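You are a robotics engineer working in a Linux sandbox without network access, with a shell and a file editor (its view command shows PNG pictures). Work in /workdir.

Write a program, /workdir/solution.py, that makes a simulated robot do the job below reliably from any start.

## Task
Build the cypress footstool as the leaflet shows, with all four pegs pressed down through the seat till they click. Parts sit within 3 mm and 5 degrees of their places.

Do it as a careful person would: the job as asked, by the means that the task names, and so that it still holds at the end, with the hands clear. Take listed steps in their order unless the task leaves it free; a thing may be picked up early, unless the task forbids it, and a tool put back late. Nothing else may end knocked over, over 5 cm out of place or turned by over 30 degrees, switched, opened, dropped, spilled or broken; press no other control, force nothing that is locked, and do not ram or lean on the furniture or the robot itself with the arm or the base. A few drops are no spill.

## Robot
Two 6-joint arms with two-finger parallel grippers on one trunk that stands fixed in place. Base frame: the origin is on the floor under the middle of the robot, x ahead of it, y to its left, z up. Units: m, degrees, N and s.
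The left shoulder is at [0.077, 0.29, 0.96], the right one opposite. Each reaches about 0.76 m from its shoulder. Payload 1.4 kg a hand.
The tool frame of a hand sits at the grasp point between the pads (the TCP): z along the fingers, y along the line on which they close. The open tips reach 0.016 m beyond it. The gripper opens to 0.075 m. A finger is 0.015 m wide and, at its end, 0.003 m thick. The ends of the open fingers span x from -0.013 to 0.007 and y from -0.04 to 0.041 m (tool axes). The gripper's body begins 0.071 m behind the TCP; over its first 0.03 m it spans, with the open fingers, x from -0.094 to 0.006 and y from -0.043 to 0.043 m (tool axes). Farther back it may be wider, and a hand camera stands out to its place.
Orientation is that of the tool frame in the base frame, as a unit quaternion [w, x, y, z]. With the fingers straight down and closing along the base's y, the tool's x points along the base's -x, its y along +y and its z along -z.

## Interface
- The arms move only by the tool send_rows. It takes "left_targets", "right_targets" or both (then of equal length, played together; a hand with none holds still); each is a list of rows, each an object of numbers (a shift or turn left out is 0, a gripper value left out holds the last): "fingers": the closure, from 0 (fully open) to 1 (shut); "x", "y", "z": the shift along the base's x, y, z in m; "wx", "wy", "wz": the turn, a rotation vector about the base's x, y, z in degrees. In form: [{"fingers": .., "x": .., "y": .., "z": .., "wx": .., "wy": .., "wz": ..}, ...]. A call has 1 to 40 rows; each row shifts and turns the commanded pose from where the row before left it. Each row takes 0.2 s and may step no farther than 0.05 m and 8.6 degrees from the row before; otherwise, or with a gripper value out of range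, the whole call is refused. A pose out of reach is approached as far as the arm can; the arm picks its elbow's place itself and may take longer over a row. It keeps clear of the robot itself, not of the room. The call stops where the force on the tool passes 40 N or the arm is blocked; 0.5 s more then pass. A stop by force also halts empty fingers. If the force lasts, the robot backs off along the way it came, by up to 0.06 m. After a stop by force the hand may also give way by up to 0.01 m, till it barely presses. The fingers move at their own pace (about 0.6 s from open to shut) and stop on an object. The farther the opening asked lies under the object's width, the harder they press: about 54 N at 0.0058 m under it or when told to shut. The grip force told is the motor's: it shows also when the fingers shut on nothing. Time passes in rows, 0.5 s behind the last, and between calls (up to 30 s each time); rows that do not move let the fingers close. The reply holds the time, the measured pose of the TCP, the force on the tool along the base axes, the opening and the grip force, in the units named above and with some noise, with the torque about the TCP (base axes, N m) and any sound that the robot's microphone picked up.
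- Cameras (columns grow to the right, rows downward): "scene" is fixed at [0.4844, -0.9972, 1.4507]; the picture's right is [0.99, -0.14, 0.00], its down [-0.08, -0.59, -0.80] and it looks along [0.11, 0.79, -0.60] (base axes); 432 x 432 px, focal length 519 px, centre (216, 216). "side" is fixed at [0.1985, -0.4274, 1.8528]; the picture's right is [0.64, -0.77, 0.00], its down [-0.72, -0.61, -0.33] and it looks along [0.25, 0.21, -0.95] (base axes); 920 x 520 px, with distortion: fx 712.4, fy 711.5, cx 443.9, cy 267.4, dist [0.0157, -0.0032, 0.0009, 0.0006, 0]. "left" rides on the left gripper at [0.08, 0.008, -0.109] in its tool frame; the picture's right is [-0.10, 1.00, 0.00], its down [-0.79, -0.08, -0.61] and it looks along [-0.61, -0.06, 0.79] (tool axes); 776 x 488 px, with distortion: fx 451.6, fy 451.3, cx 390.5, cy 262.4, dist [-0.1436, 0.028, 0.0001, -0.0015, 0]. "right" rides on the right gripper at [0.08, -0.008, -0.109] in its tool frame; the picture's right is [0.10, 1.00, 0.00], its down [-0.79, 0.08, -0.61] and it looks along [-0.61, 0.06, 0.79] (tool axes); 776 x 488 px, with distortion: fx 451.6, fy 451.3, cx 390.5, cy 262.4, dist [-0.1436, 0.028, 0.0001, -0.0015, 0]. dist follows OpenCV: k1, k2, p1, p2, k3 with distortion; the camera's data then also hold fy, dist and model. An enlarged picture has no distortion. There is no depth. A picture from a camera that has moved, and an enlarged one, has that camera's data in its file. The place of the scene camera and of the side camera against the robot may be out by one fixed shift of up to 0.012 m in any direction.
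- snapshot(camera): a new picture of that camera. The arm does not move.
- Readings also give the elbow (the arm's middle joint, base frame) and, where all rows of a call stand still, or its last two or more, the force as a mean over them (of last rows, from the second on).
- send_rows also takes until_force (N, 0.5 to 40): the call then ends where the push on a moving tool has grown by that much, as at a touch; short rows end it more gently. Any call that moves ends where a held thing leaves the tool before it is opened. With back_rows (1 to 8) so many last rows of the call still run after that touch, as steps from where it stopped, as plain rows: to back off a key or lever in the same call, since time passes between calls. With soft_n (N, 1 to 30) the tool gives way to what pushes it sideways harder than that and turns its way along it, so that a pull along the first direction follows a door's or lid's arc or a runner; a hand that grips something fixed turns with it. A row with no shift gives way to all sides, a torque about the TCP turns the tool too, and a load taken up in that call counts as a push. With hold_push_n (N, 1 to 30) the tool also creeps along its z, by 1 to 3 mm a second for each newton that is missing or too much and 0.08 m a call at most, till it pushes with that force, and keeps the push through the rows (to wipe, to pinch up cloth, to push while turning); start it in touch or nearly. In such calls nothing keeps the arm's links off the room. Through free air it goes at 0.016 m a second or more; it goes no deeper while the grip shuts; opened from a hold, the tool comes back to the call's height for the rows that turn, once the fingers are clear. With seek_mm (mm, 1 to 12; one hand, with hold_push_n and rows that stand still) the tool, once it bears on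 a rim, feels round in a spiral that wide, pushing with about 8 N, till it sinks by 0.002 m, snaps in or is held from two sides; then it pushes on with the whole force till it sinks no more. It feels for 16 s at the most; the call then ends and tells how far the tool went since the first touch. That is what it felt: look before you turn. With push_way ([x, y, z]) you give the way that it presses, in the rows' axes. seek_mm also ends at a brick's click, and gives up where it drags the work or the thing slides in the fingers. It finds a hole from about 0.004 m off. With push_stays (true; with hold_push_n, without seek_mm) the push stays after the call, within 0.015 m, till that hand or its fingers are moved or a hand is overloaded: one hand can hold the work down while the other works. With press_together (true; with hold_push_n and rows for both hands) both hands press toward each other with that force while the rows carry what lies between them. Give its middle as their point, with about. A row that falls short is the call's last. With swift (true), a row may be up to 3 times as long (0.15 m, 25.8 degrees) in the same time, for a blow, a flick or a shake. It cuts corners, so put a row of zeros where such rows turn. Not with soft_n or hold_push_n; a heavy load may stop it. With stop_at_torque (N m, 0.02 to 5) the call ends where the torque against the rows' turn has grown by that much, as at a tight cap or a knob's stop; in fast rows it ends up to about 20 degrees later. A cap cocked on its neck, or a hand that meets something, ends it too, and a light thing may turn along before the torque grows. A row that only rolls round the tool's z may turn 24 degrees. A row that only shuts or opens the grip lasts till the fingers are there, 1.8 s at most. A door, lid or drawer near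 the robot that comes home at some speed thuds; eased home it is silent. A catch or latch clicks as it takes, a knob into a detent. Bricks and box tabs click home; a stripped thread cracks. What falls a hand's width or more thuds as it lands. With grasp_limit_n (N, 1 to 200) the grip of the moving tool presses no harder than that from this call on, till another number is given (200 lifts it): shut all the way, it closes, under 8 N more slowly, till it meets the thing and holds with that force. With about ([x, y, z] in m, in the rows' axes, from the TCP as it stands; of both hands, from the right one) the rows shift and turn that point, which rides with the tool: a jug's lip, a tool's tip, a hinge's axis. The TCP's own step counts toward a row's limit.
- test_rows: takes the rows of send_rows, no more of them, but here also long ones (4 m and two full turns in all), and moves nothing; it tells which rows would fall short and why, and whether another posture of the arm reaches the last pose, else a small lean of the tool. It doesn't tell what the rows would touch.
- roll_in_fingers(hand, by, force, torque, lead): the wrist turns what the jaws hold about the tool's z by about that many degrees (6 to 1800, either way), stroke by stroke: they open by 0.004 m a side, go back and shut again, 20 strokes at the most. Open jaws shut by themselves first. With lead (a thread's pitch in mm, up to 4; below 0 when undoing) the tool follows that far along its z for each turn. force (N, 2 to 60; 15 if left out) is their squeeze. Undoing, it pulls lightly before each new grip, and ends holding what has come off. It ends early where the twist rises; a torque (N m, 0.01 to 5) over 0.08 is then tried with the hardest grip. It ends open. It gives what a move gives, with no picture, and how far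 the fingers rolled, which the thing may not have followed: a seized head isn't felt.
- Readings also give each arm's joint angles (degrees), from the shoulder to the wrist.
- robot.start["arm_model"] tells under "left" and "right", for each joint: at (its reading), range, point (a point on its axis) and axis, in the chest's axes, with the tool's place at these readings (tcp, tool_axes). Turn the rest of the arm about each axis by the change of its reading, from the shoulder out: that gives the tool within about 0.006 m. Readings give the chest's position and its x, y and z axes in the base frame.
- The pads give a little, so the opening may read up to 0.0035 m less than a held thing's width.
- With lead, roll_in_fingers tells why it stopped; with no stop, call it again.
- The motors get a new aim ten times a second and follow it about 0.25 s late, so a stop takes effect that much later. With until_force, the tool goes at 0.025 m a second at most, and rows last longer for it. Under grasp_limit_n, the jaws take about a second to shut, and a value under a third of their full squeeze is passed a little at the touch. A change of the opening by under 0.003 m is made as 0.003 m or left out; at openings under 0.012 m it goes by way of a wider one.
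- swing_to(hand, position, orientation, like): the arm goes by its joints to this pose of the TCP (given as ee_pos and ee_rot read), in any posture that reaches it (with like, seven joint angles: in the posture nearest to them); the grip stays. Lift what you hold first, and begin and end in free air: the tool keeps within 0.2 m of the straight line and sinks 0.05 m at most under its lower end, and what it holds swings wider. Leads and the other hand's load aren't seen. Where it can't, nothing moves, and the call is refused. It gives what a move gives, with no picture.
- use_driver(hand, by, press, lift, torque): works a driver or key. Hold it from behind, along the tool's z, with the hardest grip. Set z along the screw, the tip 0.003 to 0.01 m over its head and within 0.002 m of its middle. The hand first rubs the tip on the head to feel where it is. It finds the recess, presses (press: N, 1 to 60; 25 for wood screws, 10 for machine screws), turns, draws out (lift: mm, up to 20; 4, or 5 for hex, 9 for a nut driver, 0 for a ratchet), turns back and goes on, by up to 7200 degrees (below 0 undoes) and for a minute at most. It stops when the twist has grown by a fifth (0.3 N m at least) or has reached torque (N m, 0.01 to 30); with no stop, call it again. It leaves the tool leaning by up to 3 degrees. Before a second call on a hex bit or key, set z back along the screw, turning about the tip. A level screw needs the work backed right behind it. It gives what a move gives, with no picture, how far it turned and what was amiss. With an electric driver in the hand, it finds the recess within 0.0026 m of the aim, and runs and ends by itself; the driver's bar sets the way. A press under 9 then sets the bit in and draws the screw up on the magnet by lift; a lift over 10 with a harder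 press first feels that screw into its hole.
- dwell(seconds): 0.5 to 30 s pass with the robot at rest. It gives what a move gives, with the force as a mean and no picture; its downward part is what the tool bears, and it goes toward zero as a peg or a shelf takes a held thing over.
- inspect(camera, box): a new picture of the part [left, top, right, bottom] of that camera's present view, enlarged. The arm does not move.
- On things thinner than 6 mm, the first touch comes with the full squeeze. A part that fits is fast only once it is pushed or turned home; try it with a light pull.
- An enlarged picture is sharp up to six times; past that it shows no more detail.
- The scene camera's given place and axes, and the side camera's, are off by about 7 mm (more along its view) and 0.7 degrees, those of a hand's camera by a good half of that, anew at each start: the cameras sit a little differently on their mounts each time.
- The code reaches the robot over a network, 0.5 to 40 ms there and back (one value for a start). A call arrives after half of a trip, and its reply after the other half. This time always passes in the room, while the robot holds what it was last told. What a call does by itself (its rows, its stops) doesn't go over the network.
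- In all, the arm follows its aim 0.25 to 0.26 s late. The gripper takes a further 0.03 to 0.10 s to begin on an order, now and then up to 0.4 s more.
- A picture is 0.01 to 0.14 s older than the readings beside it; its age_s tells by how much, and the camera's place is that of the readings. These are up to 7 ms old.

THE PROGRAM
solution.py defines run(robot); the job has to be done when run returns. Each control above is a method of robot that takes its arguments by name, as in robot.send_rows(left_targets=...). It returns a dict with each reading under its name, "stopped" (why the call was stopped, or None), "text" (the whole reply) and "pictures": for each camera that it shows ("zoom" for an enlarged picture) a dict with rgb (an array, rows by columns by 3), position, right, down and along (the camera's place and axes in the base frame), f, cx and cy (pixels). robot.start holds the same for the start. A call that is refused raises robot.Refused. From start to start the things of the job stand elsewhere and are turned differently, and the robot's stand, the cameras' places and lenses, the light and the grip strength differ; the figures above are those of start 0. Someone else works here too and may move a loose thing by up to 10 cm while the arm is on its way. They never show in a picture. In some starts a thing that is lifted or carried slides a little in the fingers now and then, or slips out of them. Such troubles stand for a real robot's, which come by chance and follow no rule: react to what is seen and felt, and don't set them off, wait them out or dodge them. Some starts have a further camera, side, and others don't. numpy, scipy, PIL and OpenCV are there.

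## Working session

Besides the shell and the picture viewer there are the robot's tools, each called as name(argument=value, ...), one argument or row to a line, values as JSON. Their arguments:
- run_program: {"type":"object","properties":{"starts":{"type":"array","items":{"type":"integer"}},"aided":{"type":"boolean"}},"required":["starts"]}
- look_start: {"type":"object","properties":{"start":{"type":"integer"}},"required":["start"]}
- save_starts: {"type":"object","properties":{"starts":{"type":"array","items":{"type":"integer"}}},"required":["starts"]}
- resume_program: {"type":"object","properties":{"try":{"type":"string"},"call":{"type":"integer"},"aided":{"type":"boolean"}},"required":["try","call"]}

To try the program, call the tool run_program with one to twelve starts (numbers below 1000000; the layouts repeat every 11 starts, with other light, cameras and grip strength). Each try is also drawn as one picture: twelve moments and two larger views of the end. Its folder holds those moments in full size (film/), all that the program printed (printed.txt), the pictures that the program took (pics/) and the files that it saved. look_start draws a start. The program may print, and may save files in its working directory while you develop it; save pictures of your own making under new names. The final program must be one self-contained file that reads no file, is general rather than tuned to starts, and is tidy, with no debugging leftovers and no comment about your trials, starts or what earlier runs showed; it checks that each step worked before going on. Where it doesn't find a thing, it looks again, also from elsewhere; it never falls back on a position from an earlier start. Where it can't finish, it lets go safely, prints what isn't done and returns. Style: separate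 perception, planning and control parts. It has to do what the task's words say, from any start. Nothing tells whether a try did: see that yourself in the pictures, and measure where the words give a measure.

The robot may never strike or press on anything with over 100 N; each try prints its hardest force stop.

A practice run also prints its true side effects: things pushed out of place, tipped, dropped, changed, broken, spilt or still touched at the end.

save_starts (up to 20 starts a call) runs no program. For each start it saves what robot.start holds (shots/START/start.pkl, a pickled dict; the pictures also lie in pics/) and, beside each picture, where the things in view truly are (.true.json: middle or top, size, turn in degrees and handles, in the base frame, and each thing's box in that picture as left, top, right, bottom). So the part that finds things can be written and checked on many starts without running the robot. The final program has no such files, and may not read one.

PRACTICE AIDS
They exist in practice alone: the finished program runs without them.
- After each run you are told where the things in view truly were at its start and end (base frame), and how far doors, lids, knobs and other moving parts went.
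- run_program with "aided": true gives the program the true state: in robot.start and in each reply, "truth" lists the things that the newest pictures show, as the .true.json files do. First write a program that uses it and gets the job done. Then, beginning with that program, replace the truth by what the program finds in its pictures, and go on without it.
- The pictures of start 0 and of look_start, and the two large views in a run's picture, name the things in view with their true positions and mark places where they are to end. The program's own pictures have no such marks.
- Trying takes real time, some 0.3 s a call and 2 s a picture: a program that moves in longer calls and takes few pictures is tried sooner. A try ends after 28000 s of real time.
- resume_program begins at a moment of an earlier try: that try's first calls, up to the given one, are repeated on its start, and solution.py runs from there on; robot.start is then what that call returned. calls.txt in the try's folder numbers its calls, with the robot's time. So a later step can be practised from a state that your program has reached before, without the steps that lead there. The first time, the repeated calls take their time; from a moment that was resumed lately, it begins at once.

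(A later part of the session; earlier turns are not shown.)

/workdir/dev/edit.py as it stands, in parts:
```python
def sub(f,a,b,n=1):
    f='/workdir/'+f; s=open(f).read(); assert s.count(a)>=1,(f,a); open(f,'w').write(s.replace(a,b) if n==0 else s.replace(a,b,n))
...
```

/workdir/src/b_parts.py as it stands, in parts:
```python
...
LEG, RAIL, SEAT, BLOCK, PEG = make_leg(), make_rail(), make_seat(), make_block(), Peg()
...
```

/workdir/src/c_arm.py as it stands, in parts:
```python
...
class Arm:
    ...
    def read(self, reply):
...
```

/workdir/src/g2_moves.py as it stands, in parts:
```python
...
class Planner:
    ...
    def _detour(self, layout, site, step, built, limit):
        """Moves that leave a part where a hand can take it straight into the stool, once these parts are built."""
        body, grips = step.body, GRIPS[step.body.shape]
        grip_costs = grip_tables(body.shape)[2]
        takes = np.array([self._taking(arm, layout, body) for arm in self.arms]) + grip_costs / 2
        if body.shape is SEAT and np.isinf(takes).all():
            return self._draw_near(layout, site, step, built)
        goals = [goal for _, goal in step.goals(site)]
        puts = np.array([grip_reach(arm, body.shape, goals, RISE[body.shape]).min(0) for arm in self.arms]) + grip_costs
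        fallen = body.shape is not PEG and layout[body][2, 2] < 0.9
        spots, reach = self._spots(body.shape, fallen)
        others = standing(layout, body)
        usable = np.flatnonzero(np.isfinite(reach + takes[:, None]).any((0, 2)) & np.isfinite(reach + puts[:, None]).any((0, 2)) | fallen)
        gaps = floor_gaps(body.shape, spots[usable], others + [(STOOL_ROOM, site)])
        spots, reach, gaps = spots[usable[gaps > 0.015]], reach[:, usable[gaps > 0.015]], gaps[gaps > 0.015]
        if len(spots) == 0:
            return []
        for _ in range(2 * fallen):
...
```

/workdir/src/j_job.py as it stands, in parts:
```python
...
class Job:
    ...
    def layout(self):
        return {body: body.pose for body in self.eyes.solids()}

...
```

```bash
cd /workdir && cat src/d_fit.py src/e_find.py | head -560
```

```text
# ======================================================================================
# Perception, first part: laying the parts' edges over pictures.
# ======================================================================================

GLARE = 0.2  # pixels by which bright faces usually spread over their edges
FEWEST_SAMPLES = 4
GRAZING = 0.33  # the sine of the lowest angle from which a lying peg shows its colour
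PALM_SHADE = 0.085  # this near to a hand, a top face need not be bright


@dataclass
class Tie:
    """What is known beforehand: a frame's pose in a parent (None: the base), and its covariance along the base axes."""

    child: Frame
    expected: np.ndarray
    doubt: np.ndarray
    parent: Frame = None

    @cached_property
    def stiffness(self):
        return np.linalg.cholesky(np.linalg.inv(self.doubt)).T


def spread(metres, degrees, axes=np.eye(4)):
    """A covariance of shift and turn, from the spreads along the axes of a pose."""
    scaled = np.kron(np.eye(2), axes[:3, :3]) * np.r_[np.broadcast_to(metres, 3), np.radians(np.broadcast_to(degrees, 3))]
    return scaled @ scaled.T


def camera_pose(picture):
    axes = np.array([picture["right"], picture["down"], picture["along"]], float).T
    return pose(Rotation.from_matrix(axes).as_matrix(), picture["position"])


class View:
    """A picture without distortion, from a camera that is mounted on a frame."""

    def __init__(self, picture, frame, mount=None):
        self.frame, self.mount = frame, np.eye(4) if mount is None else mount
        self.f = float(picture["f"])
        self.centre = np.array([picture["cx"], picture["cy"]], float) - 0.5
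        rgb = np.ascontiguousarray(picture["rgb"])
        valid = np.ones(rgb.shape[:2], np.uint8)
        if picture.get("dist") is not None:
            rgb, valid = self._undistort(picture, rgb, valid)
        self.rgb = rgb
        self.grey = rgb.astype(np.float32).mean(2)
        self.usable = cv2.erode(valid, np.ones((7, 7), np.uint8), borderValue=0)
        self.glare = GLARE
        self.palms = []

    def _undistort(self, picture, rgb, valid):
        size, dist = np.array(rgb.shape[1::-1]), np.array(picture["dist"], float)
        lens = np.array([[self.f, 0, self.centre[0]], [0, picture["fy"], self.centre[1]], [0, 0, 1]])
        border = size // 10 if dist[0] < -0.05 else 0 * size
        self.centre = self.centre + border
        ideal = np.array([[self.f, 0, self.centre[0]], [0, self.f, self.centre[1]], [0, 0, 1]])
        maps = cv2.initUndistortRectifyMap(lens, dist, None, ideal, (size + 2 * border).tolist(), cv2.CV_32FC1)
        return cv2.remap(rgb, *maps, cv2.INTER_CUBIC, borderMode=cv2.BORDER_REPLICATE), cv2.remap(valid, *maps, cv2.INTER_NEAREST)

    @property
    def pose(self):
        return self.frame.pose @ self.mount

    def project(self, points):
        """Pixels and depths of points in the base frame."""
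        local = carry(inverse(self.pose), points)
        return local[..., :2] / np.maximum(local[..., 2:], 1e-3) * self.f + self.centre, local[..., 2]

    def rays(self, pixels):
        flat = (np.asarray(pixels, float) - self.centre) / self.f
        return unit(np.concatenate([flat, np.ones_like(flat[..., :1])], -1)) @ self.pose[:3, :3].T

    def on_level(self, pixels, height):
        """Where the rays of these pixels meet a level plane."""
        rays, eye = self.rays(pixels), self.pose[:3, 3]
        return eye + rays * (height - eye[2]) / np.minimum(rays[..., 2:], -1e-3)

    def shows(self, pixels):
        u, v = np.rint(pixels).clip(-1, 1e4).astype(int).T
        high, wide = self.usable.shape
        return (u >= 0) & (v >= 0) & (u < wide) & (v < high) & (self.usable[v.clip(0, high - 1), u.clip(0, wide - 1)] > 0)

    def cover(self, corners, margin):
        """Rules out the pixels behind a convex lump, widened by margin (m)."""
        local = carry(inverse(self.pose), corners)
        front, back = local[local[:, 2] >= 0.01], local[local[:, 2] < 0.01]
        if len(front) == 0:
            return
        cuts = [a + (b - a) * (a[2] - 0.01) / (a[2] - b[2]) for a in front for b in back]
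        local = np.vstack([front] + cuts)
        ring = np.array([(math.cos(a), math.sin(a), 0) for a in np.arange(8) * np.pi / 4]) * margin
        local = (local[:, None] + ring).reshape(-1, 3)
        pixels = (local[:, :2] / local[:, 2:] * self.f + self.centre).clip(-2e4, 2e4)
        cv2.fillConvexPoly(self.usable, cv2.convexHull(np.rint(pixels).astype(np.int32)), 0)

    @cached_property
    def red(self):
        red, green, _ = cv2.split(cv2.GaussianBlur(self.rgb.astype(np.float32), (0, 0), 0.6))
        return np.maximum(400 * (red - green) / (red + green + 25), 0)

    @cached_property
    def grey_edges(self):
        return self._edge_maps(self.grey + 25)

    @cached_property
    def red_edges(self):
        return self._edge_maps(cv2.GaussianBlur(self.red, (0, 0), 1.2) + 30)

    def _edge_maps(self, image):
        """For 16 directions, how clearly the image rises that way nearby, at a third of its size."""
        level = np.log(cv2.GaussianBlur(image, (0, 0), 1.2))
        du, dv = cv2.Sobel(level, cv2.CV_32F, 1, 0) / 8, cv2.Sobel(level, cv2.CV_32F, 0, 1) / 8
        size = np.hypot(du, dv) + 1e-6
        strength = np.clip((size - 0.01) / 0.04, 0, 1) * self.usable
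        maps = []
        for angle in np.arange(16) * np.pi / 8:
            agreement = np.clip(((du * math.cos(angle) + dv * math.sin(angle)) / size - 0.85) / 0.1, 0, 1)
            maps.append(cv2.GaussianBlur(cv2.dilate(strength * agreement, np.ones((3, 3))), (0, 0), 1.5)[1::3, 1::3])
        return np.array(maps)


@dataclass
class Sighting:
    """The edge samples of one body that one view should show, and where the picture has them."""

    view: View
    body: Body
    points: np.ndarray
    pixels: np.ndarray
    normals: np.ndarray
    lengthwise: np.ndarray  # which samples would stay on their edge if the body slid along its longest side
    bright_side: np.ndarray
    weights: np.ndarray
    coarseness: float  # pixels within which an edge counts as met
    found: np.ndarray = None
    rising: np.ndarray = None
    scale: float = 1.0

    def errors(self):
        pixels, _ = self.view.project(carry(self.body.pose, self.points))
        return ((self.found - pixels) * self.normals).sum(1) + self.view.glare * self.glaring

    def met(self):
        return (self.rising != 0) & (np.abs(self.errors()) < self.coarseness)

    @property
    def glaring(self):
        return self.rising * (self.body.shape.channel == "grey")


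def box_crossings(body, eye, points, margin=0.0):
    """Where the lines from the eye (0) through the points (1) enter and leave the body's boxes."""
    back = inverse(body.pose)
    eye, points = carry(back, eye), carry(back, points)
    ways = points - eye
    ways = np.where(np.abs(ways) < 1e-9, 1e-9, ways)[:, None]
    first = (body.shape.boxes[:, 0] - margin - eye) / ways
    second = (body.shape.boxes[:, 1] + margin - eye) / ways
    return np.minimum(first, second).max(2), np.maximum(first, second).min(2)


def may_overlap(eye, *pair):
    ways = [body.middle - eye for body in pair]
    sizes = [math.degrees(math.asin(min(1.0, body.shape.radius / norm(way)))) for body, way in zip(pair, ways)]
    return angle_between(*ways) < sum(sizes)


def sight(view, body, others=()):
    """Predicts which of a body's edge samples the view shows, and on which side of each the picture is brighter."""
    shape, rotation, eye = body.shape, body.pose[:3, :3], view.pose[:3, 3]
    if shape is PEG and abs(rotation[2, 2]) < 0.5 and unit(eye - body.middle)[2] < GRAZING:
        return None
    if isinstance(shape, Board):
        own, tangents, inward = shape.points, shape.tangents, None
    else:
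        own, tangents, inward = shape.outline(carry(inverse(body.pose), eye))
    points = carry(body.pose, own)
    pixels, depths = view.project(points)
    index = np.flatnonzero((depths > 0.02) & view.shows(pixels))
    if len(index) < FEWEST_SAMPLES:
        return None
    own, points, pixels = own[index], points[index], pixels[index]
    along = view.project(points + tangents[index] @ rotation.T * 0.001)[0] - pixels
    normals = unit(along[:, ::-1] * [-1, 1])
    if inward is None:
        keep, bright_side, crease = board_faces(view, body, index, points, pixels, normals)
        for palm in view.palms:
            bright_side[np.linalg.norm(points - palm, axis=1) < PALM_SHADE] = 0
    else:
        bright_side = np.sign(((view.project(points + inward[index] @ rotation.T * 0.1)[0] - pixels) * normals).sum(1))
        keep = crease = np.ones(len(index), bool)
    for other in others:
        if other is not body and may_overlap(eye, body, other):
            enter, leave = box_crossings(other, eye, points, 0.001)
            crossed = (enter < leave) & (leave > 0)
            keep = keep & ~(crossed & (enter < 1)).any(1)
            bright_side[crossed.any(1) & ~crease] = 0
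    if keep.sum() < FEWEST_SAMPLES:
        return None
    weights = np.minimum(1, np.linalg.norm(along, axis=1) * SAMPLE_STEP * 1000 / 6)
    coarseness = max(0.9, shape.fidelity * view.f / np.median(depths[index]))
    lengthwise = np.abs(tangents[index, shape.high[:2].argmax()]) > 0.9
    return Sighting(view, body, *(column[keep] for column in (own, pixels, normals, lengthwise, bright_side, weights)), coarseness)


def board_faces(view, body, index, points, pixels, normals):
    """Which samples are in plain sight, on which side they have a top face, and which show both their faces."""
    rotation, eye = body.pose[:3, :3], view.pose[:3, 3]
    faces = body.shape.normals[index] @ rotation.T
    across = view.project(points[:, None] + body.shape.across[index] @ rotation.T * 0.1)[0] - pixels[:, None]
    widths = (across * normals[:, None]).sum(2) * 10
    shown = ((faces * (eye - points)[:, None]).sum(2) > 0) & (np.abs(widths) > 0.7)
    enter, leave = box_crossings(body, eye, points)
    buried = (np.minimum(leave, 1) - enter).max(1, initial=0) * np.linalg.norm(points - eye, axis=1) > 0.004
    keep = shown.any(1) & ~(shown & (np.abs(widths) < 3)).any(1) & ~buried
    return keep, (np.sign(widths) * (shown & (faces[..., 2] > 0.8))).sum(1), shown.all(1)


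def sample(image, pixels):
    """Reads an image at a table of pixel places."""
    pixels = pixels.astype(np.float32)
    return cv2.remap(image, pixels[..., 0], pixels[..., 1], cv2.INTER_LINEAR, borderMode=cv2.BORDER_REPLICATE)


def find_edges(sighting, reach):
    """Looks up to reach pixels to both sides of each sample for the picture's edge."""
    step = max(0.5, reach / 12)
    half = int(reach / step) + 4
    offsets = np.arange(-half, half + 1) * step
    normals = sighting.normals
    line = sighting.pixels[:, None] + offsets[:, None] * normals[:, None]
    sideways = (normals[:, ::-1] * [1, -1])[:, None]
    image = getattr(sighting.view, sighting.body.shape.channel)
    profile = sum(sample(image, line + k * sideways) for k in (-1.2, 0, 1.2)) / 3
    taps = [0.25, 0.45, 0.3] if step < 0.8 else [0.7, 0.3, 0.0]
    size = profile.shape[1]
    pairs = [(profile[:, 3 + k:size - 3 + k], profile[:, 3 - k:size - 3 - k]) for k in (1, 2, 3)]
    slope = sum(tap * (ahead - behind) for tap, (ahead, behind) in zip(taps, pairs))
    side = sighting.bright_side[:, None]
    height = np.where(side == 0, np.abs(slope), side * slope)
    contrast = height[:, 1:-1] / (profile[:, 4:-4] + 40)
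    peak = (height[:, 1:-1] >= height[:, :-2]) & (height[:, 1:-1] > height[:, 2:]) & (contrast > 0.035)
    score = np.where(peak, np.minimum(contrast, 0.3) * np.exp(-(offsets[4:-4] / reach) ** 2), 0)
    rows, best = np.arange(len(score)), score.argmax(1)
    left, middle, right = (height[rows, best + k] for k in range(3))
    fine = np.clip(0.5 * (left - right) / np.minimum(left - 2 * middle + right, -1e-6), -0.5, 0.5)
    sighting.found = sighting.pixels + (offsets[4 + best] + fine * step)[:, None] * normals
    sighting.rising = np.sign(slope[rows, best + 1]) * ((score[rows, best] > 0) & sighting.view.shows(sighting.found))
    return sighting


class Fit:
    """Adjusts the tied frames until the bodies' edges lie on those of the views."""

    def __init__(self, views, ties, solids=()):
        self.views, self.ties, self.solids = views, ties, solids
        self.slots = {bond.child: slice(6 * k, 6 * k + 6) for k, bond in enumerate(ties)}
        self.size = 6 * len(ties) + len(views)
        self.sightings = {}
        self.step()

    def predict(self, views, bodies):
        sightings = [sight(view, body, self.solids) for view in views for body in bodies]
        return [s for s in sightings if s is not None]

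    def chosen(self, views=None, bodies=None):
        return [s for s in self.sightings.values() if s.view in (views or self.views) and (bodies is None or s.body in bodies)]

    def drop(self, views, bodies):
        for s in self.chosen(views, bodies):
            del self.sightings[s.view, s.body]

    def refine(self, views, bodies, reaches):
        for reach in reaches:
            self.drop(views, bodies)
            fresh = [find_edges(s, reach * max(1.0, s.coarseness / 1.2)) for s in self.predict(views, bodies)]
            self.sightings.update({(s.view, s.body): s for s in fresh})
            for share in (0.5, 0.25, 0.2):
                for s in fresh:
                    s.scale = max(reach * share, 0.6 * s.coarseness)
                self.step()
        return self

    def align(self, view, bodies, tries=4):
        """Brings these bodies' outline onto the view's edges, searching as far as it may be off."""
        self.drop([view], bodies)
        self.step()
        sightings = self.predict([view], bodies)
        if not sightings:
            return
        slopes = np.vstack([self._edge_slopes(s) for s in sightings])
        reach = min(80.0, 3 * math.sqrt(np.percentile((slopes @ self.covariance * slopes).sum(1), 90)))
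        if reach < 4:
            self.refine([view], bodies, (5, 3))
            return
        start, outcomes = self.state(), []
        for warp in likely_warps(view, sightings, reach + 6, tries) or [np.copy]:
            self.restore(start)
            for s in sightings:
                s.found, s.rising, s.scale = warp(s.pixels), np.ones(len(s.points)), 15.0
                self.sightings[view, s.body] = s
            self.step()
            self.step()
            self.refine([view], bodies, (10, 5, 3) if reach > 12 else (5, 3))
            outcomes.append((self.merit(), self.state()))
            if self.support([view], bodies)[0] > 0.8:
                break
        self.restore(max(outcomes, key=lambda outcome: outcome[0])[1])

    def state(self):
        return [frame.pose for frame in self.slots], [view.glare for view in self.views], dict(self.sightings), self.covariance

    def restore(self, state):
        poses, glares, sightings, self.covariance = state
        self.sightings = dict(sightings)
        for frame, where in zip(self.slots, poses):
            frame.pose = where
        for view, glare in zip(self.views, glares):
            view.glare = glare

    def support(self, views=None, bodies=None, ends_only=False):
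        """The share of the expected edge samples that lie on an edge of the picture, and the number expected."""
        counted = [(s.weights * ~(s.lengthwise & ends_only), s.met()) for s in self.chosen(views, bodies)]
        expected = sum(weights.sum() for weights, _ in counted)
        return sum(weights[met].sum() for weights, met in counted) / max(expected, 1e-9), expected

    def merit(self):
        share, expected = self.support()
        return expected * share ** 2 - 0.5 * sum(norm(self._tie_terms(bond)[0]) ** 2 for bond in self.ties)

    def doubt(self, frame):
        return self.covariance[self.slots[frame], self.slots[frame]]

    def _tie_terms(self, bond):
        wanted = bond.expected if bond.parent is None else bond.parent.pose @ bond.expected
        step, spin = difference(wanted, bond.child.pose)
        slopes = np.zeros((6, self.size))
        slopes[:, self.slots[bond.child]] = bond.stiffness
        if bond.parent in self.slots:
            slopes[:, self.slots[bond.parent]] = -bond.stiffness @ lever(wanted[:3, 3] - bond.parent.pose[:3, 3])
        return -bond.stiffness @ np.r_[step, np.radians(spin)], slopes

    def _edge_slopes(self, s):
        view, eye = s.view, s.view.pose
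        points = carry(s.body.pose, s.points)
        local = carry(inverse(eye), points)
        depth = np.maximum(local[:, 2:], 0.01)
        way = np.c_[s.normals, -(s.normals * local[:, :2] / depth).sum(1)] @ eye[:3, :3].T * view.f / depth
        slopes = np.zeros((len(points), self.size))
        for frame, sign in ((s.body, 1), (view.frame, -1)):
            if frame in self.slots:
                slopes[:, self.slots[frame]] += sign * np.c_[way, np.cross(points - frame.pose[:3, 3], way)]
        return slopes

    def _edge_terms(self, s):
        slopes, errors = self._edge_slopes(s), s.errors()
        slopes[:, 6 * len(self.ties) + self.views.index(s.view)] = -s.glaring
        trust = np.sqrt(s.weights * np.abs(s.rising)) / (1 + (errors / (1.5 * s.scale)) ** 2) / max(s.scale, 0.7)
        return errors * trust, slopes * trust[:, None]

    def step(self):
        terms = [self._tie_terms(bond) for bond in self.ties] + [self._edge_terms(s) for s in self.sightings.values()]
        glares = np.eye(self.size)[6 * len(self.ties):] / 0.12
        terms.append((np.array([(GLARE - view.glare) / 0.12 for view in self.views]), glares))
        errors, slopes = np.concatenate([term[0] for term in terms]), np.vstack([term[1] for term in terms])
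        self.covariance = np.linalg.inv(slopes.T @ slopes)
        change = self.covariance @ (slopes.T @ errors)
        for frame, slot in self.slots.items():
            step, spin = change[slot][:3], change[slot][3:]
            frame.pose = pose(cv2.Rodrigues(spin)[0] @ frame.pose[:3, :3], frame.pose[:3, 3] + step)
        for view, more in zip(self.views, change[6 * len(self.ties):]):
            view.glare += more


def lever(arm):
    """How a frame's small shift and turn move and turn a point at this arm from its origin."""
    return np.block([[np.eye(3), -skew(arm)], [np.zeros((3, 3)), np.eye(3)]])


def likely_warps(view, sightings, reach, count):
    """The shifts, turns and scalings of the predicted outline that meet the most edges in the picture."""
    sightings = [s for s in sightings if s.body.shape.channel == "grey"] or sightings
    pixels, normals, sides = (np.concatenate([getattr(s, name) for s in sightings]) for name in ("pixels", "normals", "bright_side"))
    chosen = np.unique(np.linspace(0, len(pixels) - 1, 160).astype(int))
    pixels, normals, sides = pixels[chosen], normals[chosen], sides[chosen]
    span, centre = int(reach / 3) + 1, pixels.mean(0)
    maps = getattr(view, sightings[0].body.shape.channel + "_edges")
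    maps = np.pad(maps, ((0, 0), (span, span), (span, span)), constant_values=0.2)
    windows = np.lib.stride_tricks.sliding_window_view(maps, (2 * span + 1, 2 * span + 1), axis=(1, 2))
    nearness = np.add.outer(*[np.linspace(-1, 1, 2 * span + 1) ** 2] * 2)
    share = min(1.0, reach / 40)
    found = []
    for degrees in np.array([0, -2.5, 2.5, -5, 5]) * share:
        for scale in 1 + np.array([0, -0.04, 0.04]) * share:
            matrix = scale * turn(Z, degrees)[:2, :2]
            u, v = np.rint(((pixels - centre) @ matrix.T + centre - 1) / 3).astype(int).T
            u, v = u.clip(0, windows.shape[2] - 1), v.clip(0, windows.shape[1] - 1)
            way = np.rint((np.arctan2(normals[:, 1], normals[:, 0]) + math.radians(degrees)) * 8 / np.pi).astype(int)
            ahead, behind = windows[way % 16, v, u], windows[(way + 8) % 16, v, u]
            score = np.maximum(ahead * (sides >= 0)[:, None, None], behind * (sides <= 0)[:, None, None]).mean(0)
            score = (score - 0.03 * nearness).astype(np.float32)
            for dv, du in np.argwhere((score == cv2.dilate(score, np.ones((5, 5)))) & (score > 0.6 * score.max())):
                found.append((score[dv, du], matrix, 3.0 * (np.array([du, dv]) - span)))
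    best = []
    for _, matrix, offset in sorted(found, key=lambda entry: -entry[0]):
        if len(best) < count and all(norm(offset - other) > 7 for _, other in best):
            best.append((matrix, offset))
    return [lambda p, matrix=matrix, offset=offset: (p - centre) @ matrix.T + centre + offset for matrix, offset in best]


# ======================================================================================
# Perception, second part: searching whole pictures.
# ======================================================================================

SEARCH_LOW, SEARCH_HIGH = np.array([0.2, -0.66]), np.array([0.86, 0.66])


class LevelMap:
    """A view laid onto a level plane; rows run along x and columns along y."""

    def __init__(self, view, height, cell=0.002):
        self.cell = cell
        x, y = np.meshgrid(*[np.arange(low, high, cell) for low, high in zip(SEARCH_LOW, SEARCH_HIGH)], indexing="ij")
        self.pixels, depths = view.project(np.stack([x, y, np.full_like(x, height)], -1))
        self.shown = view.shows(self.pixels.reshape(-1, 2)).reshape(x.shape) & (depths > 0.02)
        self.blur = max(0.3, 0.4 * cell * view.f / np.median(depths[self.shown])) if self.shown.any() else 1.0

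    def read(self, image):
        return sample(cv2.GaussianBlur(image, (0, 0), self.blur), self.pixels)

    def places(self, cells):
        return SEARCH_LOW + np.asarray(cells) * self.cell


def top_face_guesses(view, shape, rest, count):
    """Likely poses of a part that rests on the table in a given way, from the outline of its bright upper face."""
    points, faces, across = carry(rest, shape.points), shape.normals @ rest[:3, :3].T, shape.across @ rest[:3, :3].T
    height = points[:, 2].max()
    edge, face = np.nonzero((faces[..., 2] > 0.99) & (points[:, 2:] > height - 0.001))
    points, inward = points[edge, :2], unit(across[edge, face, :2])
    level = LevelMap(view, TABLE + height, 0.003)
    brightness = np.log(level.read(view.grey) + 25)
    slope = cv2.Sobel(brightness, cv2.CV_32F, 0, 1) / 8 + 1j * cv2.Sobel(brightness, cv2.CV_32F, 1, 0) / 8
    slope *= level.shown / np.maximum(np.abs(slope), 0.07)
    slope = cv2.GaussianBlur(slope.real.copy(), (0, 0), 1.0) + 1j * cv2.GaussianBlur(slope.imag.copy(), (0, 0), 1.0)
    size = [fft.next_fast_len(count + int(shape.radius / level.cell)) for count in slope.shape]
    spectrum = fft.fft2(slope.astype(np.complex64), size)
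    best, best_yaw = np.full(slope.shape, -1.0), np.zeros(slope.shape)
    for yaw in range(0, 180 if abs(rest[2, 2]) > 0.9 else 360, 3):
        matrix = turn(Z, yaw)[:2, :2]
        stencil = np.zeros(size, np.complex64)
        np.add.at(stencil, tuple(np.rint(points @ matrix.T / level.cell).astype(int).T), inward @ matrix.T @ [1, 1j] / len(points))
        score = fft.ifft2(spectrum * fft.fft2(stencil).conj()).real[:slope.shape[0], :slope.shape[1]]
        best_yaw[score > best] = yaw
        best = np.maximum(best, score)
    peaks = np.argwhere((best == cv2.dilate(best, np.ones((9, 9)))) & (best > 0.12))
    peaks = sorted(peaks, key=lambda cell: -best[tuple(cell)])[:count]
    return [upright(*level.places(cell), TABLE, best_yaw[tuple(cell)]) @ rest for cell in peaks]


def peg_guesses(view, floor):
    """Poses of the red patches that are about the size of a lying peg."""
    level = LevelMap(view, floor + PEG_THICK / 2, 0.0012)
    red = level.read(view.red)
    around = cv2.medianBlur(cv2.resize(red, None, fx=0.25, fy=0.25).clip(0, 255).astype(np.uint8), 21)
    excess = (red - cv2.resize(around, red.shape[::-1])) * level.shown
    count, labels, stats, _ = cv2.connectedComponentsWithStats((excess > 32).astype(np.uint8))
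    guesses = []
    for label in range(1, count):
        left, top, wide, high, area = stats[label]
        if not 0.00015 < area * level.cell ** 2 < 0.003:
            continue
        window = np.s_[top:top + high, left:left + wide]
        patch = excess[window] * (labels[window] == label)
        strength = np.percentile(patch[patch > 0], 80)
        places = level.places(np.argwhere(patch > 0.55 * strength) + [top, left])
        spreads, axes = np.linalg.eigh(np.cov(places.T))
        thick, long = np.sqrt(12 * spreads.clip(0))
        if strength > 48 and 0.006 < thick < 0.028 and 0.018 < long < 0.058:
            guesses.append(lying_peg(*places.mean(0), heading(axes[:, 1]), floor))
    return guesses


@dataclass
class Table:
    """The part of the table top that is known to be there."""

    low: np.ndarray
    high: np.ndarray

    def holds(self, points, margin):
        return ((points[..., :2] > self.low + margin) & (points[..., :2] < self.high - margin)).all((-1, -2))


def find_table(views, bodies):
    """The table reaches as far as things stand on it, and toward the robot up to the first long step in colour."""
    corners = np.vstack([body.corners for body in bodies])[:, :2]
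    low, high = corners.min(0), corners.max(0)
    steps = []
    for view in views:
        level = LevelMap(view, TABLE)
        first, last = np.rint((np.array([low[1], high[1]]) - SEARCH_LOW[1]) / level.cell).astype(int).clip(0)
        colours, shown = np.log(level.read(view.rgb.astype(np.float32)) + 15)[:, first:last], level.shown[:, first:last]
        tints = np.dstack([colours.mean(2), 2 * (colours[..., 0] - colours[..., 2])])
        change = np.linalg.norm(tints[6:] - tints[:-6], axis=2)
        steps.append(np.where(shown[6:] & shown[:-6], change > 0.14, np.nan))
    steps = np.hstack(steps)
    seen = np.isfinite(steps).sum(1)
    is_edge = (np.nansum(steps, 1) > 0.55 * seen) | (seen < 60)
    places = level.places(np.arange(len(steps))[:, None] + 3)[:, 0]
    low[0] = min(low[0], max(places[is_edge & (places < low[0] + 0.004)], default=low[0]))
    return Table(low, high)


def find_leaflet(views, table):
    """A body that fills the room of the white card at the back of the table; None if no card shows."""
    votes = []
    for view in views:
        level = LevelMap(view, TABLE, 0.005)
        red, _, blue = cv2.split(level.read(view.rgb.astype(np.float32)))
        places = level.places(np.moveaxis(np.indices(red.shape), 0, -1))
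        bare = level.shown & table.holds(places[:, :, None], 0)
        if bare.sum() > 1000:
            white = (blue > 1.9 * np.median(blue[bare])) & (blue / (red + 1) > 1.35 * np.median(blue[bare] / (red[bare] + 1)))
            white = cv2.morphologyEx((white & level.shown).astype(np.uint8), cv2.MORPH_CLOSE, np.ones((11, 11)))
            votes.append(np.where(level.shown, 2.0 * white - 1, 0))
    card = (sum(votes) > 0) & (places[..., 0] > table.high[0] - 0.12) & (places[..., 1] < table.high[1])
    count, labels, stats, _ = cv2.connectedComponentsWithStats(cv2.morphologyEx(card.astype(np.uint8), cv2.MORPH_OPEN, np.ones((3, 9))))
    if count < 2 or stats[1:, cv2.CC_STAT_AREA].max() < 300:
        return None
    points = places[labels == 1 + stats[1:, cv2.CC_STAT_AREA].argmax()]
    yaw = max(range(-30, 31, 2), key=lambda yaw: ((along := points @ turn(Z, yaw)[:2, 0]) < along.min() + 0.02).sum())
    local = points @ turn(Z, yaw)[:2, :2]
    front = local[:, 0].min() - 0.004
    sides = local[local[:, 0] < front + 0.04, 1]
    boxes = [[(front + 0.035 * k, sides.min() - 0.01, 0), (front + 0.25, sides.max() + 0.01, 0.06 * (k + 1))] for k in range(4)]
    return Body(Shape(boxes), upright(0, 0, TABLE, yaw))
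```

```bash
cd /workdir && (timeout 550 python dev/surv1.py 1 > /tmp/s1.txt 2>&1 &  timeout 550 python dev/surv1.py 0 > /tmp/s0.txt 2>&1; wait; cat /tmp/s1.txt /tmp/s0.txt)
```

```text
0 15s s 0.96/372 l 0.90/294 l 0.93/445 b 0.95/250 r 0.96/275 p 0.97/41 p 0.87/60 p 0.91/56 p 1.00/29   off [  1. -11.   0.] [1.1 0.4 0.1] edge 0.298
1 15s s 0.93/353 l 0.86/365 l 0.88/271 b 0.87/290 r 0.89/302 p 0.84/60 p 0.94/60 p 0.99/43 p 0.92/43   off [-4. -4.  0.] [0.5 0.3 0. ] edge 0.292
2 12s s 0.99/563 l 0.94/252 l 0.94/257 b 0.97/305 r 0.97/217 p 0.97/55 p 0.96/41 p 1.00/35 p 0.97/35   off [5. 3. 0.] [1.2 0.8 0.1] edge 0.352
3 14s s 0.99/525 l 0.92/381 l 0.90/233 b 0.92/333 r 0.95/255 p 1.00/69 p 0.99/64 p 1.00/62 p 1.00/34   off [ 0. -7.  0.] [0.3 0.7 0.1] edge 0.298
4 12s s 0.94/348 l 0.90/213 l 0.92/365 b 0.94/288 r 0.93/239 p 0.98/59 p 0.99/43 p 1.00/40 p 1.00/38   off [3. 8. 0.] [0.5 0.5 0.1] edge 0.350
5 18s s 0.97/526 l 0.96/232 l 0.87/156 b 0.95/372 r 0.94/161 p 0.98/56 p 0.98/55 p 0.96/62 p 0.87/67   off [-10.   6.   0.] [0.5 0.3 0.1] edge 0.286
6 17s s 0.93/480 l 0.88/243 l 0.88/236 b 0.92/353 r 0.96/150 p 0.94/69 p 0.88/66 p 0.81/72 p 0.95/62   off [-4.  7.  0.] [0.9 0.9 0.1] edge 0.294
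7 10s s 0.88/358 l 0.94/231 l 0.92/327 b 0.89/356 r 0.94/239 p 0.98/67 p 0.95/66 p 0.99/55 p 0.98/42   off [-7. -7.  0.] [0.4 0.7 0.1] edge 0.288
8 8s s 0.93/287 l 0.92/247 l 0.92/240 b 0.90/344 r 0.96/158 p 1.00/67 p 0.95/73 p 0.91/61 p 1.00/44   off [6. 3. 0.] [0.4 0.6 0.1] edge 0.302
9 11s s 0.96/313 l 0.84/197 l 0.87/368 b 0.88/279 r 0.99/185 p 1.00/55 p 0.98/51 p 0.96/51 p 0.88/53   off [-17.   5.   0.] [0.7 0.9 0.1] edge 0.280
10 9s s 0.92/292 l 0.93/379 l 0.93/239 b 0.95/302 r 0.92/189 p 0.99/59 p 1.00/56 p 0.97/38 p 0.86/46   off [ 4. -5.  0.] [0.9 1.  0.1] edge 0.250
16 8s s 0.98/443 l 0.95/276 l 0.87/137 b 0.97/308 r 0.94/129 p 0.97/57 p 0.98/57 p 0.90/66 p 0.95/51   off [ 3. -0.  0.] [0.5 0.6 0.1] edge 0.300
0 13s s 0.95/253 l 0.92/402 l 0.88/216 b 0.94/199 r 0.95/211 p 0.91/56 p 1.00/29 p 0.82/47 p 0.88/27   off [-9.  1.  0.] [0.8 0.5 0.1] edge 0.288
1 14s s 0.90/249 l 0.86/290 l 0.87/213 r 0.89/232 b 0.84/245 p 0.88/47 p 0.78/45 p 0.96/28 p 0.79/30   off [-6. -9.  0.] [0.7 0.5 0. ] edge 0.290
2 11s s 0.98/421 l 0.93/169 l 0.93/207 b 0.96/256 r 0.96/141 p 0.97/38 p 0.94/26 p 0.97/19 p 0.96/19   off [ -5. -11.   0.] [1.5 0.9 0.1] edge 0.342
3 14s s 0.98/424 l 0.93/298 l 0.90/171 r 0.97/176 b 0.93/247 p 0.99/49 p 1.00/46 p 1.00/18 p 1.00/53   off [  7. -17.   0.] [1.5 1.1 0.1] edge 0.302
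4 10s s 0.97/214 l 0.92/313 l 0.86/155 b 0.95/234 r 0.91/186 p 0.99/44 p 0.98/27 p 0.99/24 p 1.00/21   off [-4. 10.  0.] [1.7 1.  0.1] edge 0.344
5 13s s 0.96/452 l 0.85/120 b 0.95/324 r 0.93/120 l 0.95/177 p 0.97/50 p 0.85/53 p 0.97/43 p 0.98/43   off [-5.  5.  0.] [2.4 1.2 0.1] edge 0.290
6 19s s 0.91/400 l 0.88/198 l 0.87/176 b 0.91/313 p 0.96/48 p 0.92/57 p 0.87/53 p 0.76/57 r 0.95/86   off [-15.  -2.   0.] [1.4 1.4 0.1] edge 0.280
7 12s s 0.89/219 l 0.94/146 l 0.92/273 b 0.87/256 r 0.94/206 p 0.96/50 p 0.98/38 p 1.00/26 p 0.98/49   off [ 0. -7.  0.] [0.4 0.8 0.1] edge 0.295
8 7s s 0.91/224 l 0.93/208 l 0.91/217 b 0.89/313 r 0.95/121 p 1.00/56 p 0.93/62 p 0.91/50 p 0.99/34   off [ 7. -6.  0.] [1.2 1.3 0.1] edge 0.302
9 9s s 0.95/203 l 0.87/340 l 0.81/145 r 0.98/140 b 0.86/239 p 1.00/43 p 0.98/37 p 0.95/38 p 0.88/41   off [-7. 12.  0.] [0.8 1.  0.1] edge 0.290
10 8s l 0.92/330 l 0.91/196 r 0.92/158 s 0.89/203 b 0.94/260 p 0.99/23 p 1.00/44 p 1.00/41 p 0.76/30   off [-1. -2.  0.] [0.6 0.7 0.1] edge 0.244
16 11s s 0.98/366 l 0.95/223 l 0.81/90 r 0.92/104 b 0.97/270 p 0.90/52 p 0.97/43 p 0.94/44 p 0.94/37   off [3. 4. 0.] [1.3 0.9 0.1] edge 0.298
```

```bash
cd /workdir; (timeout 550 python dev/plan1.py 0 1 2 3 5 > /tmp/s1.txt 2>&1 &  M=2 timeout 550 python dev/plan1.py 4 6 7 8 9 10 > /tmp/s0.txt 2>&1; wait; cat /tmp/s1.txt /tmp/s0.txt)
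```

```text
Traceback (most recent call last):
  File "/workdir/dev/plan1.py", line 31, in <module>
    try: site,order=P.choose_site(lay,parts)
                    ~~~~~~~~~~~~~^^^^^^^^^^^
  File "/workdir/src/g2_moves.py", line 163, in choose_site
    moves = list(self.plan(layout, site, steps + [Step(peg, HOLE_PLACES) for peg in pegs]))
  File "/workdir/src/g2_moves.py", line 215, in plan
    yield from self._done(layout, self._set_aside(layout, site, step, steps[:k]))
                                  ~~~~~~~~~~~~~~~^^^^^^^^^^^^^^^^^^^^^^^^^^^^^^^
  File "/workdir/src/g2_moves.py", line 315, in _set_aside
    moves = self._detour(layout, site, step, self._built(site, earlier), np.inf)
  File "/workdir/src/g2_moves.py", line 342, in _detour
    spots, reach = self._spots(body.shape, fallen)
                   ~~~~~~~~~~~^^^^^^^^^^^^^^^^^^^^
  File "/workdir/src/g2_moves.py", line 324, in _spots
    rests += [turn(axis, angle) for axis in ([Y] if shape is LEG else [X, Y]) for angle in (90, -90)] * fallen
             ~~~~~~~~~~~~~~~~~~~~~~~~~~~~~~~~~~~~~~~~~~~~~~~~~~~~~~~~~~~~~~~~~~~~~~~~~~~~~~~~~~~~~~~~~^~~~~~~~
TypeError: can't multiply sequence by non-int of type 'numpy.bool'
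Traceback (most recent call last):
  File "/workdir/dev/plan1.py", line 31, in <module>
    try: site,order=P.choose_site(lay,parts)
                    ~~~~~~~~~~~~~^^^^^^^^^^^
  File "/workdir/src/g2_moves.py", line 163, in choose_site
    moves = list(self.plan(layout, site, steps + [Step(peg, HOLE_PLACES) for peg in pegs]))
  File "/workdir/src/g2_moves.py", line 215, in plan
    yield from self._done(layout, self._set_aside(layout, site, step, steps[:k]))
                                  ~~~~~~~~~~~~~~~^^^^^^^^^^^^^^^^^^^^^^^^^^^^^^^
  File "/workdir/src/g2_moves.py", line 315, in _set_aside
    moves = self._detour(layout, site, step, self._built(site, earlier), np.inf)
  File "/workdir/src/g2_moves.py", line 342, in _detour
    spots, reach = self._spots(body.shape, fallen)
                   ~~~~~~~~~~~^^^^^^^^^^^^^^^^^^^^
  File "/workdir/src/g2_moves.py", line 324, in _spots
    rests += [turn(axis, angle) for axis in ([Y] if shape is LEG else [X, Y]) for angle in (90, -90)] * fallen
             ~~~~~~~~~~~~~~~~~~~~~~~~~~~~~~~~~~~~~~~~~~~~~~~~~~~~~~~~~~~~~~~~~~~~~~~~~~~~~~~~~~~~~~~~~^~~~~~~~
TypeError: can't multiply sequence by non-int of type 'numpy.bool'
```

```bash
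cd /workdir && cat dev/edit.py dev/build.py dev/log.sh dev/off.py dev/lib.py && python - <<'E'
import sys; sys.path.insert(0,'dev')
from edit import *
sub('g2_moves','fallen = body.shape is not PEG and layout[body][2, 2] < 0.9','fallen = bool(body.shape is not PEG and layout[body][2, 2] < 0.9)')
E
(timeout 550 python dev/plan1.py 0 1 2 3 5 > /tmp/s1.txt 2>&1 &  M=2 timeout 550 python dev/plan1.py 4 6 7 8 9 10 > /tmp/s0.txt 2>&1; wait; cat /tmp/s1.txt /tmp/s0.txt)
```

```text
def sub(f,a,b,n=1):
    f='/workdir/'+f; s=open(f).read(); assert s.count(a)>=1,(f,a); open(f,'w').write(s.replace(a,b) if n==0 else s.replace(a,b,n))
def cut(f,a,b,new):
    """replace from the start of a up to the start of b (None: the end)"""
    f='/workdir/'+f; s=open(f).read(); i=s.index(a); j=len(s) if b is None else s.index(b,i+1); open(f,'w').write(s[:i]+new+s[j:])
"""python dev/build.py [debug-file ...]: concatenates src into solution.py"""
import glob,sys
text=''.join(open(f).read().rstrip()+'\n\n\n' for f in sorted(glob.glob('/workdir/src/[a-z]*.py')))
for f in sys.argv[1:]: text+=(open(f).read().rstrip() if f.endswith('.py') else f)+'\n\n\n'
open('/workdir/solution.py','w').write(text.rstrip()+'\n'); print(len(text.splitlines()),'lines')
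#!/bin/bash
# dev/log.sh RUNDIR [from-pattern]
grep -v "^  File\|^    [a-z~^]\|^          " /workdir/runs/$1/log.txt | sed "s/the commanded pose.*//; s/\['stopped in row.*//; s/np.float64//g; s/'until_force'/uf/" | cut -c1-${W:-230}
"""Offline access to a run's checkpoints and pictures."""
from lib import *
def run(robot): pass
exec(compile(open('/workdir/dev/debug.py').read(),'debug.py','exec'),globals())
def pic(d,call):
    files=sorted((f for f in glob.glob(f'{d}/pics/*.json') if 'true' not in f and not f.split('/')[-1].startswith('000')),key=lambda f:int(f.split('/')[-1].split('_')[0]))
    calls=[int(l.split()[0]) for l in open(d+'/calls.txt') if l.split()[-1] in('snapshot','inspect')]
    f=files[calls.index(call)-len(calls)]; p=json.load(open(f)); p['rgb']=cv2.imread(f[:-5]+'.png')[:,:,::-1].copy(); p['call']=call; return p
def rundir(s): 
    a,b=s.split(':'); return '/workdir/runs/%03d_start%s'%(int(a),b)
def looks(d): return sorted(int(f.split('look')[-1][:-4]) for f in glob.glob(d+'/ck/look*.pkl'))
def load_look(d,call):
    job,(vs,focus,more,kw)=load_state(f'{d}/ck/look{call}.pkl',None); Dbg.job=job; Dbg.call=call
    return job,[job.eyes.view(c,pic(d,k)) for c,k in vs],focus,more,kw
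def drawn(view,bodies,width=None):
    im=view.rgb.copy(); im[view.usable==0]=(im[view.usable==0]*0.6+np.array([0,0,50])).astype(np.uint8)
    for b in bodies:
        s=sight(view,b,bodies)
        if s is None: continue
        find_edges(s,3*max(1,s.coarseness/1.2)); e=s.errors()
        for p,r,ee in zip(s.pixels,s.rising,e):
            col=(0,0,255) if r==0 else (0,220,0) if abs(ee)<s.coarseness else (255,0,0)
            cv2.circle(im,tuple(np.rint(p*16).astype(int).tolist()),30,col,-1,cv2.LINE_AA,4)
    return im if width is None else cv2.resize(im,None,fx=width/im.shape[1],fy=width/im.shape[1],interpolation=cv2.INTER_AREA)
if __name__=='__main__':
    d=rundir(sys.argv[1]); ims=[]; labels=[]
    for c in sys.argv[2:]:
        job,views,focus,more,kw=load_look(d,int(c)); job.eyes.track(views,focus,*more,**kw)
        for v in views:
            im=drawn(v,job.eyes.bodies); k=min(int(os.environ.get('W',640))/im.shape[1],int(os.environ.get('W',640))*0.63/im.shape[0])
            ims.append(cv2.resize(im,None,fx=k,fy=k,interpolation=cv2.INTER_AREA)); labels.append('%s %s'%(v.call,v.camera.name))
    mosaic(ims,int(os.environ.get('C',2)),'/workdir/view/m1.png',labels)
import sys,glob,pickle,json,time,os
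sys.path.insert(0,'/workdir/dev')
for _f in sorted(glob.glob('/workdir/src/[a-y]*.py')):
    exec(compile(open(_f).read(),_f,'exec'),globals())
from mosaic import mosaic
np.set_printoptions(precision=4,suppress=True,linewidth=170)
def overlay(fit,view,scale=1):
    im=view.rgb.copy(); im[view.usable==0]=(im[view.usable==0]*0.6+np.array([0,0,50])).astype(np.uint8)
    if scale!=1: im=cv2.resize(im,None,fx=scale,fy=scale,interpolation=cv2.INTER_CUBIC)
    for s in fit.sightings:
        if s.view is view:
            px=view.project(carry(s.body.pose,s.points))[0]; e=s.errors()
            for p,r,ee in zip(px,s.rising,e):
                col=(0,0,255) if r==0 else (0,200,0) if abs(ee)<0.9 else (255,0,0)
                cv2.circle(im,tuple(np.rint(((p+.5)*scale-.5)*16).astype(int).tolist()),24,col,-1,cv2.LINE_AA,4)
    return im
def T_read(r,h): return pose(Rotation.from_quat(r[h+'_ee_rot'],scalar_first=True).as_matrix(),r[h+'_ee_pos'])
def fmt(T):
    t=angle_between(T[:3,2],Z); return '(%.4f %.4f %.4f yaw %.1f tilt %.1f)'%(*T[:3,3],yaw_of(T),t)
Traceback (most recent call last):
  File "/workdir/dev/plan1.py", line 31, in <module>
    try: site,order=P.choose_site(lay,parts)
                    ~~~~~~~~~~~~~^^^^^^^^^^^
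  File "/workdir/src/g2_moves.py", line 163, in choose_site
    moves = list(self.plan(layout, site, steps + [Step(peg, HOLE_PLACES) for peg in pegs]))
  File "/workdir/src/g2_moves.py", line 215, in plan
    yield from self._done(layout, self._set_aside(layout, site, step, steps[:k]))
                                  ~~~~~~~~~~~~~~~^^^^^^^^^^^^^^^^^^^^^^^^^^^^^^^
  File "/workdir/src/g2_moves.py", line 315, in _set_aside
    moves = self._detour(layout, site, step, self._built(site, earlier), np.inf)
  File "/workdir/src/g2_moves.py", line 342, in _detour
    spots, reach = self._spots(body.shape, fallen)
                   ~~~~~~~~~~~^^^^^^^^^^^^^^^^^^^^
  File "/workdir/src/g2_moves.py", line 324, in _spots
    rests += [turn(axis, angle) for axis in ([Y] if shape is LEG else [X, Y]) for angle in (90, -90)] * fallen
             ~~~~~~~~~~~~~~~~~~~~~~~~~~~~~~~~~~~~~~~~~~~~~~~~~~~~~~~~~~~~~~~~~~~~~~~~~~~~~~~~~~~~~~~~~^~~~~~~~
TypeError: can't multiply sequence by non-int of type 'numpy.bool'
Traceback (most recent call last):
  File "/workdir/dev/plan1.py", line 31, in <module>
    try: site,order=P.choose_site(lay,parts)
                    ~~~~~~~~~~~~~^^^^^^^^^^^
  File "/workdir/src/g2_moves.py", line 163, in choose_site
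    moves = list(self.plan(layout, site, steps + [Step(peg, HOLE_PLACES) for peg in pegs]))
  File "/workdir/src/g2_moves.py", line 215, in plan
    yield from self._done(layout, self._set_aside(layout, site, step, steps[:k]))
                                  ~~~~~~~~~~~~~~~^^^^^^^^^^^^^^^^^^^^^^^^^^^^^^^
  File "/workdir/src/g2_moves.py", line 315, in _set_aside
    moves = self._detour(layout, site, step, self._built(site, earlier), np.inf)
  File "/workdir/src/g2_moves.py", line 342, in _detour
    spots, reach = self._spots(body.shape, fallen)
                   ~~~~~~~~~~~^^^^^^^^^^^^^^^^^^^^
  File "/workdir/src/g2_moves.py", line 324, in _spots
    rests += [turn(axis, angle) for axis in ([Y] if shape is LEG else [X, Y]) for angle in (90, -90)] * fallen
             ~~~~~~~~~~~~~~~~~~~~~~~~~~~~~~~~~~~~~~~~~~~~~~~~~~~~~~~~~~~~~~~~~~~~~~~~~~~~~~~~~~~~~~~~~^~~~~~~~
TypeError: can't multiply sequence by non-int of type 'numpy.bool'Traceback (most recent call last):
  File "<stdin>", line 3, in <module>
  File "/workdir/dev/edit.py", line 2, in sub
    f='/workdir/'+f; s=open(f).read(); assert s.count(a)>=1,(f,a); open(f,'w').write(s.replace(a,b) if n==0 else s.replace(a,b,n))
                       ~~~~^^^
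FileNotFoundError: [Errno 2] No such file or directory: '/workdir/g2_moves'
```

```bash
cd /workdir && cat > dev/edit.py <<'E'
import glob
def path(f):
    if '/' in f: return '/workdir/'+f
    g=glob.glob('/workdir/src/%s*.py'%f); assert len(g)==1,g; return g[0]
def sub(f,a,b,n=1):
    f=path(f); s=open(f).read(); assert s.count(a)>=1,(f,a); assert n==0 or s.count(a)==1,('several',f,a); open(f,'w').write(s.replace(a,b))
def cut(f,a,b,new):
    """replace from the start of a up to the start of b (None: the end)"""
    f=path(f); s=open(f).read(); i=s.index(a); j=len(s) if b is None else s.index(b,i+1); open(f,'w').write(s[:i]+new+s[j:])
E
cat > dev/ed <<'E'
#!/bin/bash
cd /workdir; (echo "import sys; sys.path.insert(0,'/workdir/dev'); from edit import *"; cat) | python -
E
chmod +x dev/ed; git init -q 2>/dev/null; printf 'runs\nshots\nview\npics\nstart0\n__pycache__\n*.pkl\n' > .gitignore; git add -A >/dev/null 2>&1; git -c user.name=me -c user.email=me@x commit -qm "state" 2>&1 | tail -1
dev/ed <<'E'
sub('g2','fallen = body.shape is not PEG and layout[body][2, 2] < 0.9','fallen = bool(body.shape is not PEG and layout[body][2, 2] < 0.9)')
E
(timeout 550 python dev/plan1.py 0 1 2 3 5 > /tmp/s1.txt 2>&1 &  M=2 timeout 550 python dev/plan1.py 4 6 7 8 9 10 > /tmp/s0.txt 2>&1; wait; tail -n 12 /tmp/s1.txt /tmp/s0.txt)
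```

```text
bash: line 128: git: command not found
==> /tmp/s1.txt <==
0 (0.3800 -0.2750 0.7400 yaw 90.0 17.4+1.8s 12 15.1 r peg*(15,1.2) r peg*(15,1.2) r leg(12,1.0) r leg(0,1.0) r rail(0,1.4) r seat(32,1.3) r peg(45,1.4) r peg(45,1.5) l peg*(0,1.2) r peg(45,1.4) l peg*(0,1.2) r peg(45,1.4)
1 (0.4200 -0.1250 0.7400 yaw 75.0 20.8+1.5s 12 15.4 r peg*(15,1.2) l peg*(28,1.3) l peg*(0,1.2) r leg(0,1.0) r leg(32,1.2) r rail(0,1.0) l seat(40,1.5) r peg(45,1.3) r peg(45,1.4) l peg(45,1.7) l peg*(0,1.2) r peg(45,1.4)
2 (0.4400 0.0250 0.7400 yaw 90.0 10.4+1.4s 11 13.7 r peg*(0,1.2) r peg*(15,1.2) l peg*(28,1.4) r leg(12,1.0) l leg(32,1.2) r rail(22,1.1) l seat(12,1.0) r peg(45,1.4) l peg(45,1.4) l peg(45,1.4) r peg(45,1.5)
3 (0.3800 -0.2000 0.7400 yaw 90.0 17.3+1.3s 11 14.3 r peg*(0,1.2) r leg(12,1.0) r leg(32,1.2) r rail(22,1.4) l seat(40,1.4) r peg(45,1.3) r peg(45,1.4) l peg*(15,1.2) r peg(45,1.4) l peg*(28,1.3) r peg(45,1.6)
5 (0.3800 -0.1250 0.7400 yaw 90.0 11.3+1.1s 12 16.2 r peg*(0,1.2) r leg(0,1.0) l leg(32,1.2) r rail*(32,1.7) r rail(32,1.2) l seat(32,1.2) r peg(45,1.4) r peg(45,1.7) l peg*(0,1.5) l peg(45,1.4) l peg*(0,1.4) r peg(45,1.4)

==> /tmp/s0.txt <==
4 there is no place to build that the arms can serve 79.88195419311523
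6 (0.4200 -0.0750 0.7400 yaw 105.0 12.8+0.7s 10 14.0 r leg(32,1.2) l leg(22,1.1) r rail(0,1.4) l seat(32,1.2) l peg(45,1.5) l peg(45,1.6) l peg*(38,2.0) r peg(45,1.4) l peg*(0,1.3) r peg(45,1.4)
7 (0.4200 -0.2000 0.7400 yaw 0.0 13.4+0.8s 11 13.9 r leg(12,1.0) l leg(32,1.2) r rail(0,1.0) l seat*(22,1.2) r seat(40,1.4) r peg(45,1.3) l peg(45,1.4) l peg*(0,1.2) r peg(45,1.4) l peg*(28,1.3) r peg(45,1.4)
8 (0.4800 0.0000 0.7400 yaw 90.0 11.8+0.6s 9 11.6 l peg*(0,1.2) l leg(12,1.0) r leg(12,1.0) r rail(32,1.5) l seat(32,1.3) r peg(45,1.3) l peg(45,1.3) l peg(45,1.4) l peg(45,1.5)
9 (0.3800 -0.1750 0.7400 yaw 90.0 13.2+1.1s 10 13.0 l peg*(28,1.3) r leg(12,1.0) l leg(22,1.1) r rail(12,1.0) l seat(40,1.4) r peg(45,1.4) l peg(45,1.6) r peg(45,1.6) l peg*(0,1.3) r peg(45,1.4)
10 (0.3800 -0.1500 0.7400 yaw 0.0 17.3+0.7s 9 11.6 r leg(12,1.0) l leg(22,1.1) r rail(22,1.2) l seat(40,1.4) r peg(45,1.3) l peg(45,1.4) r peg(45,1.6) l peg*(0,1.2) r peg(45,1.4)
```

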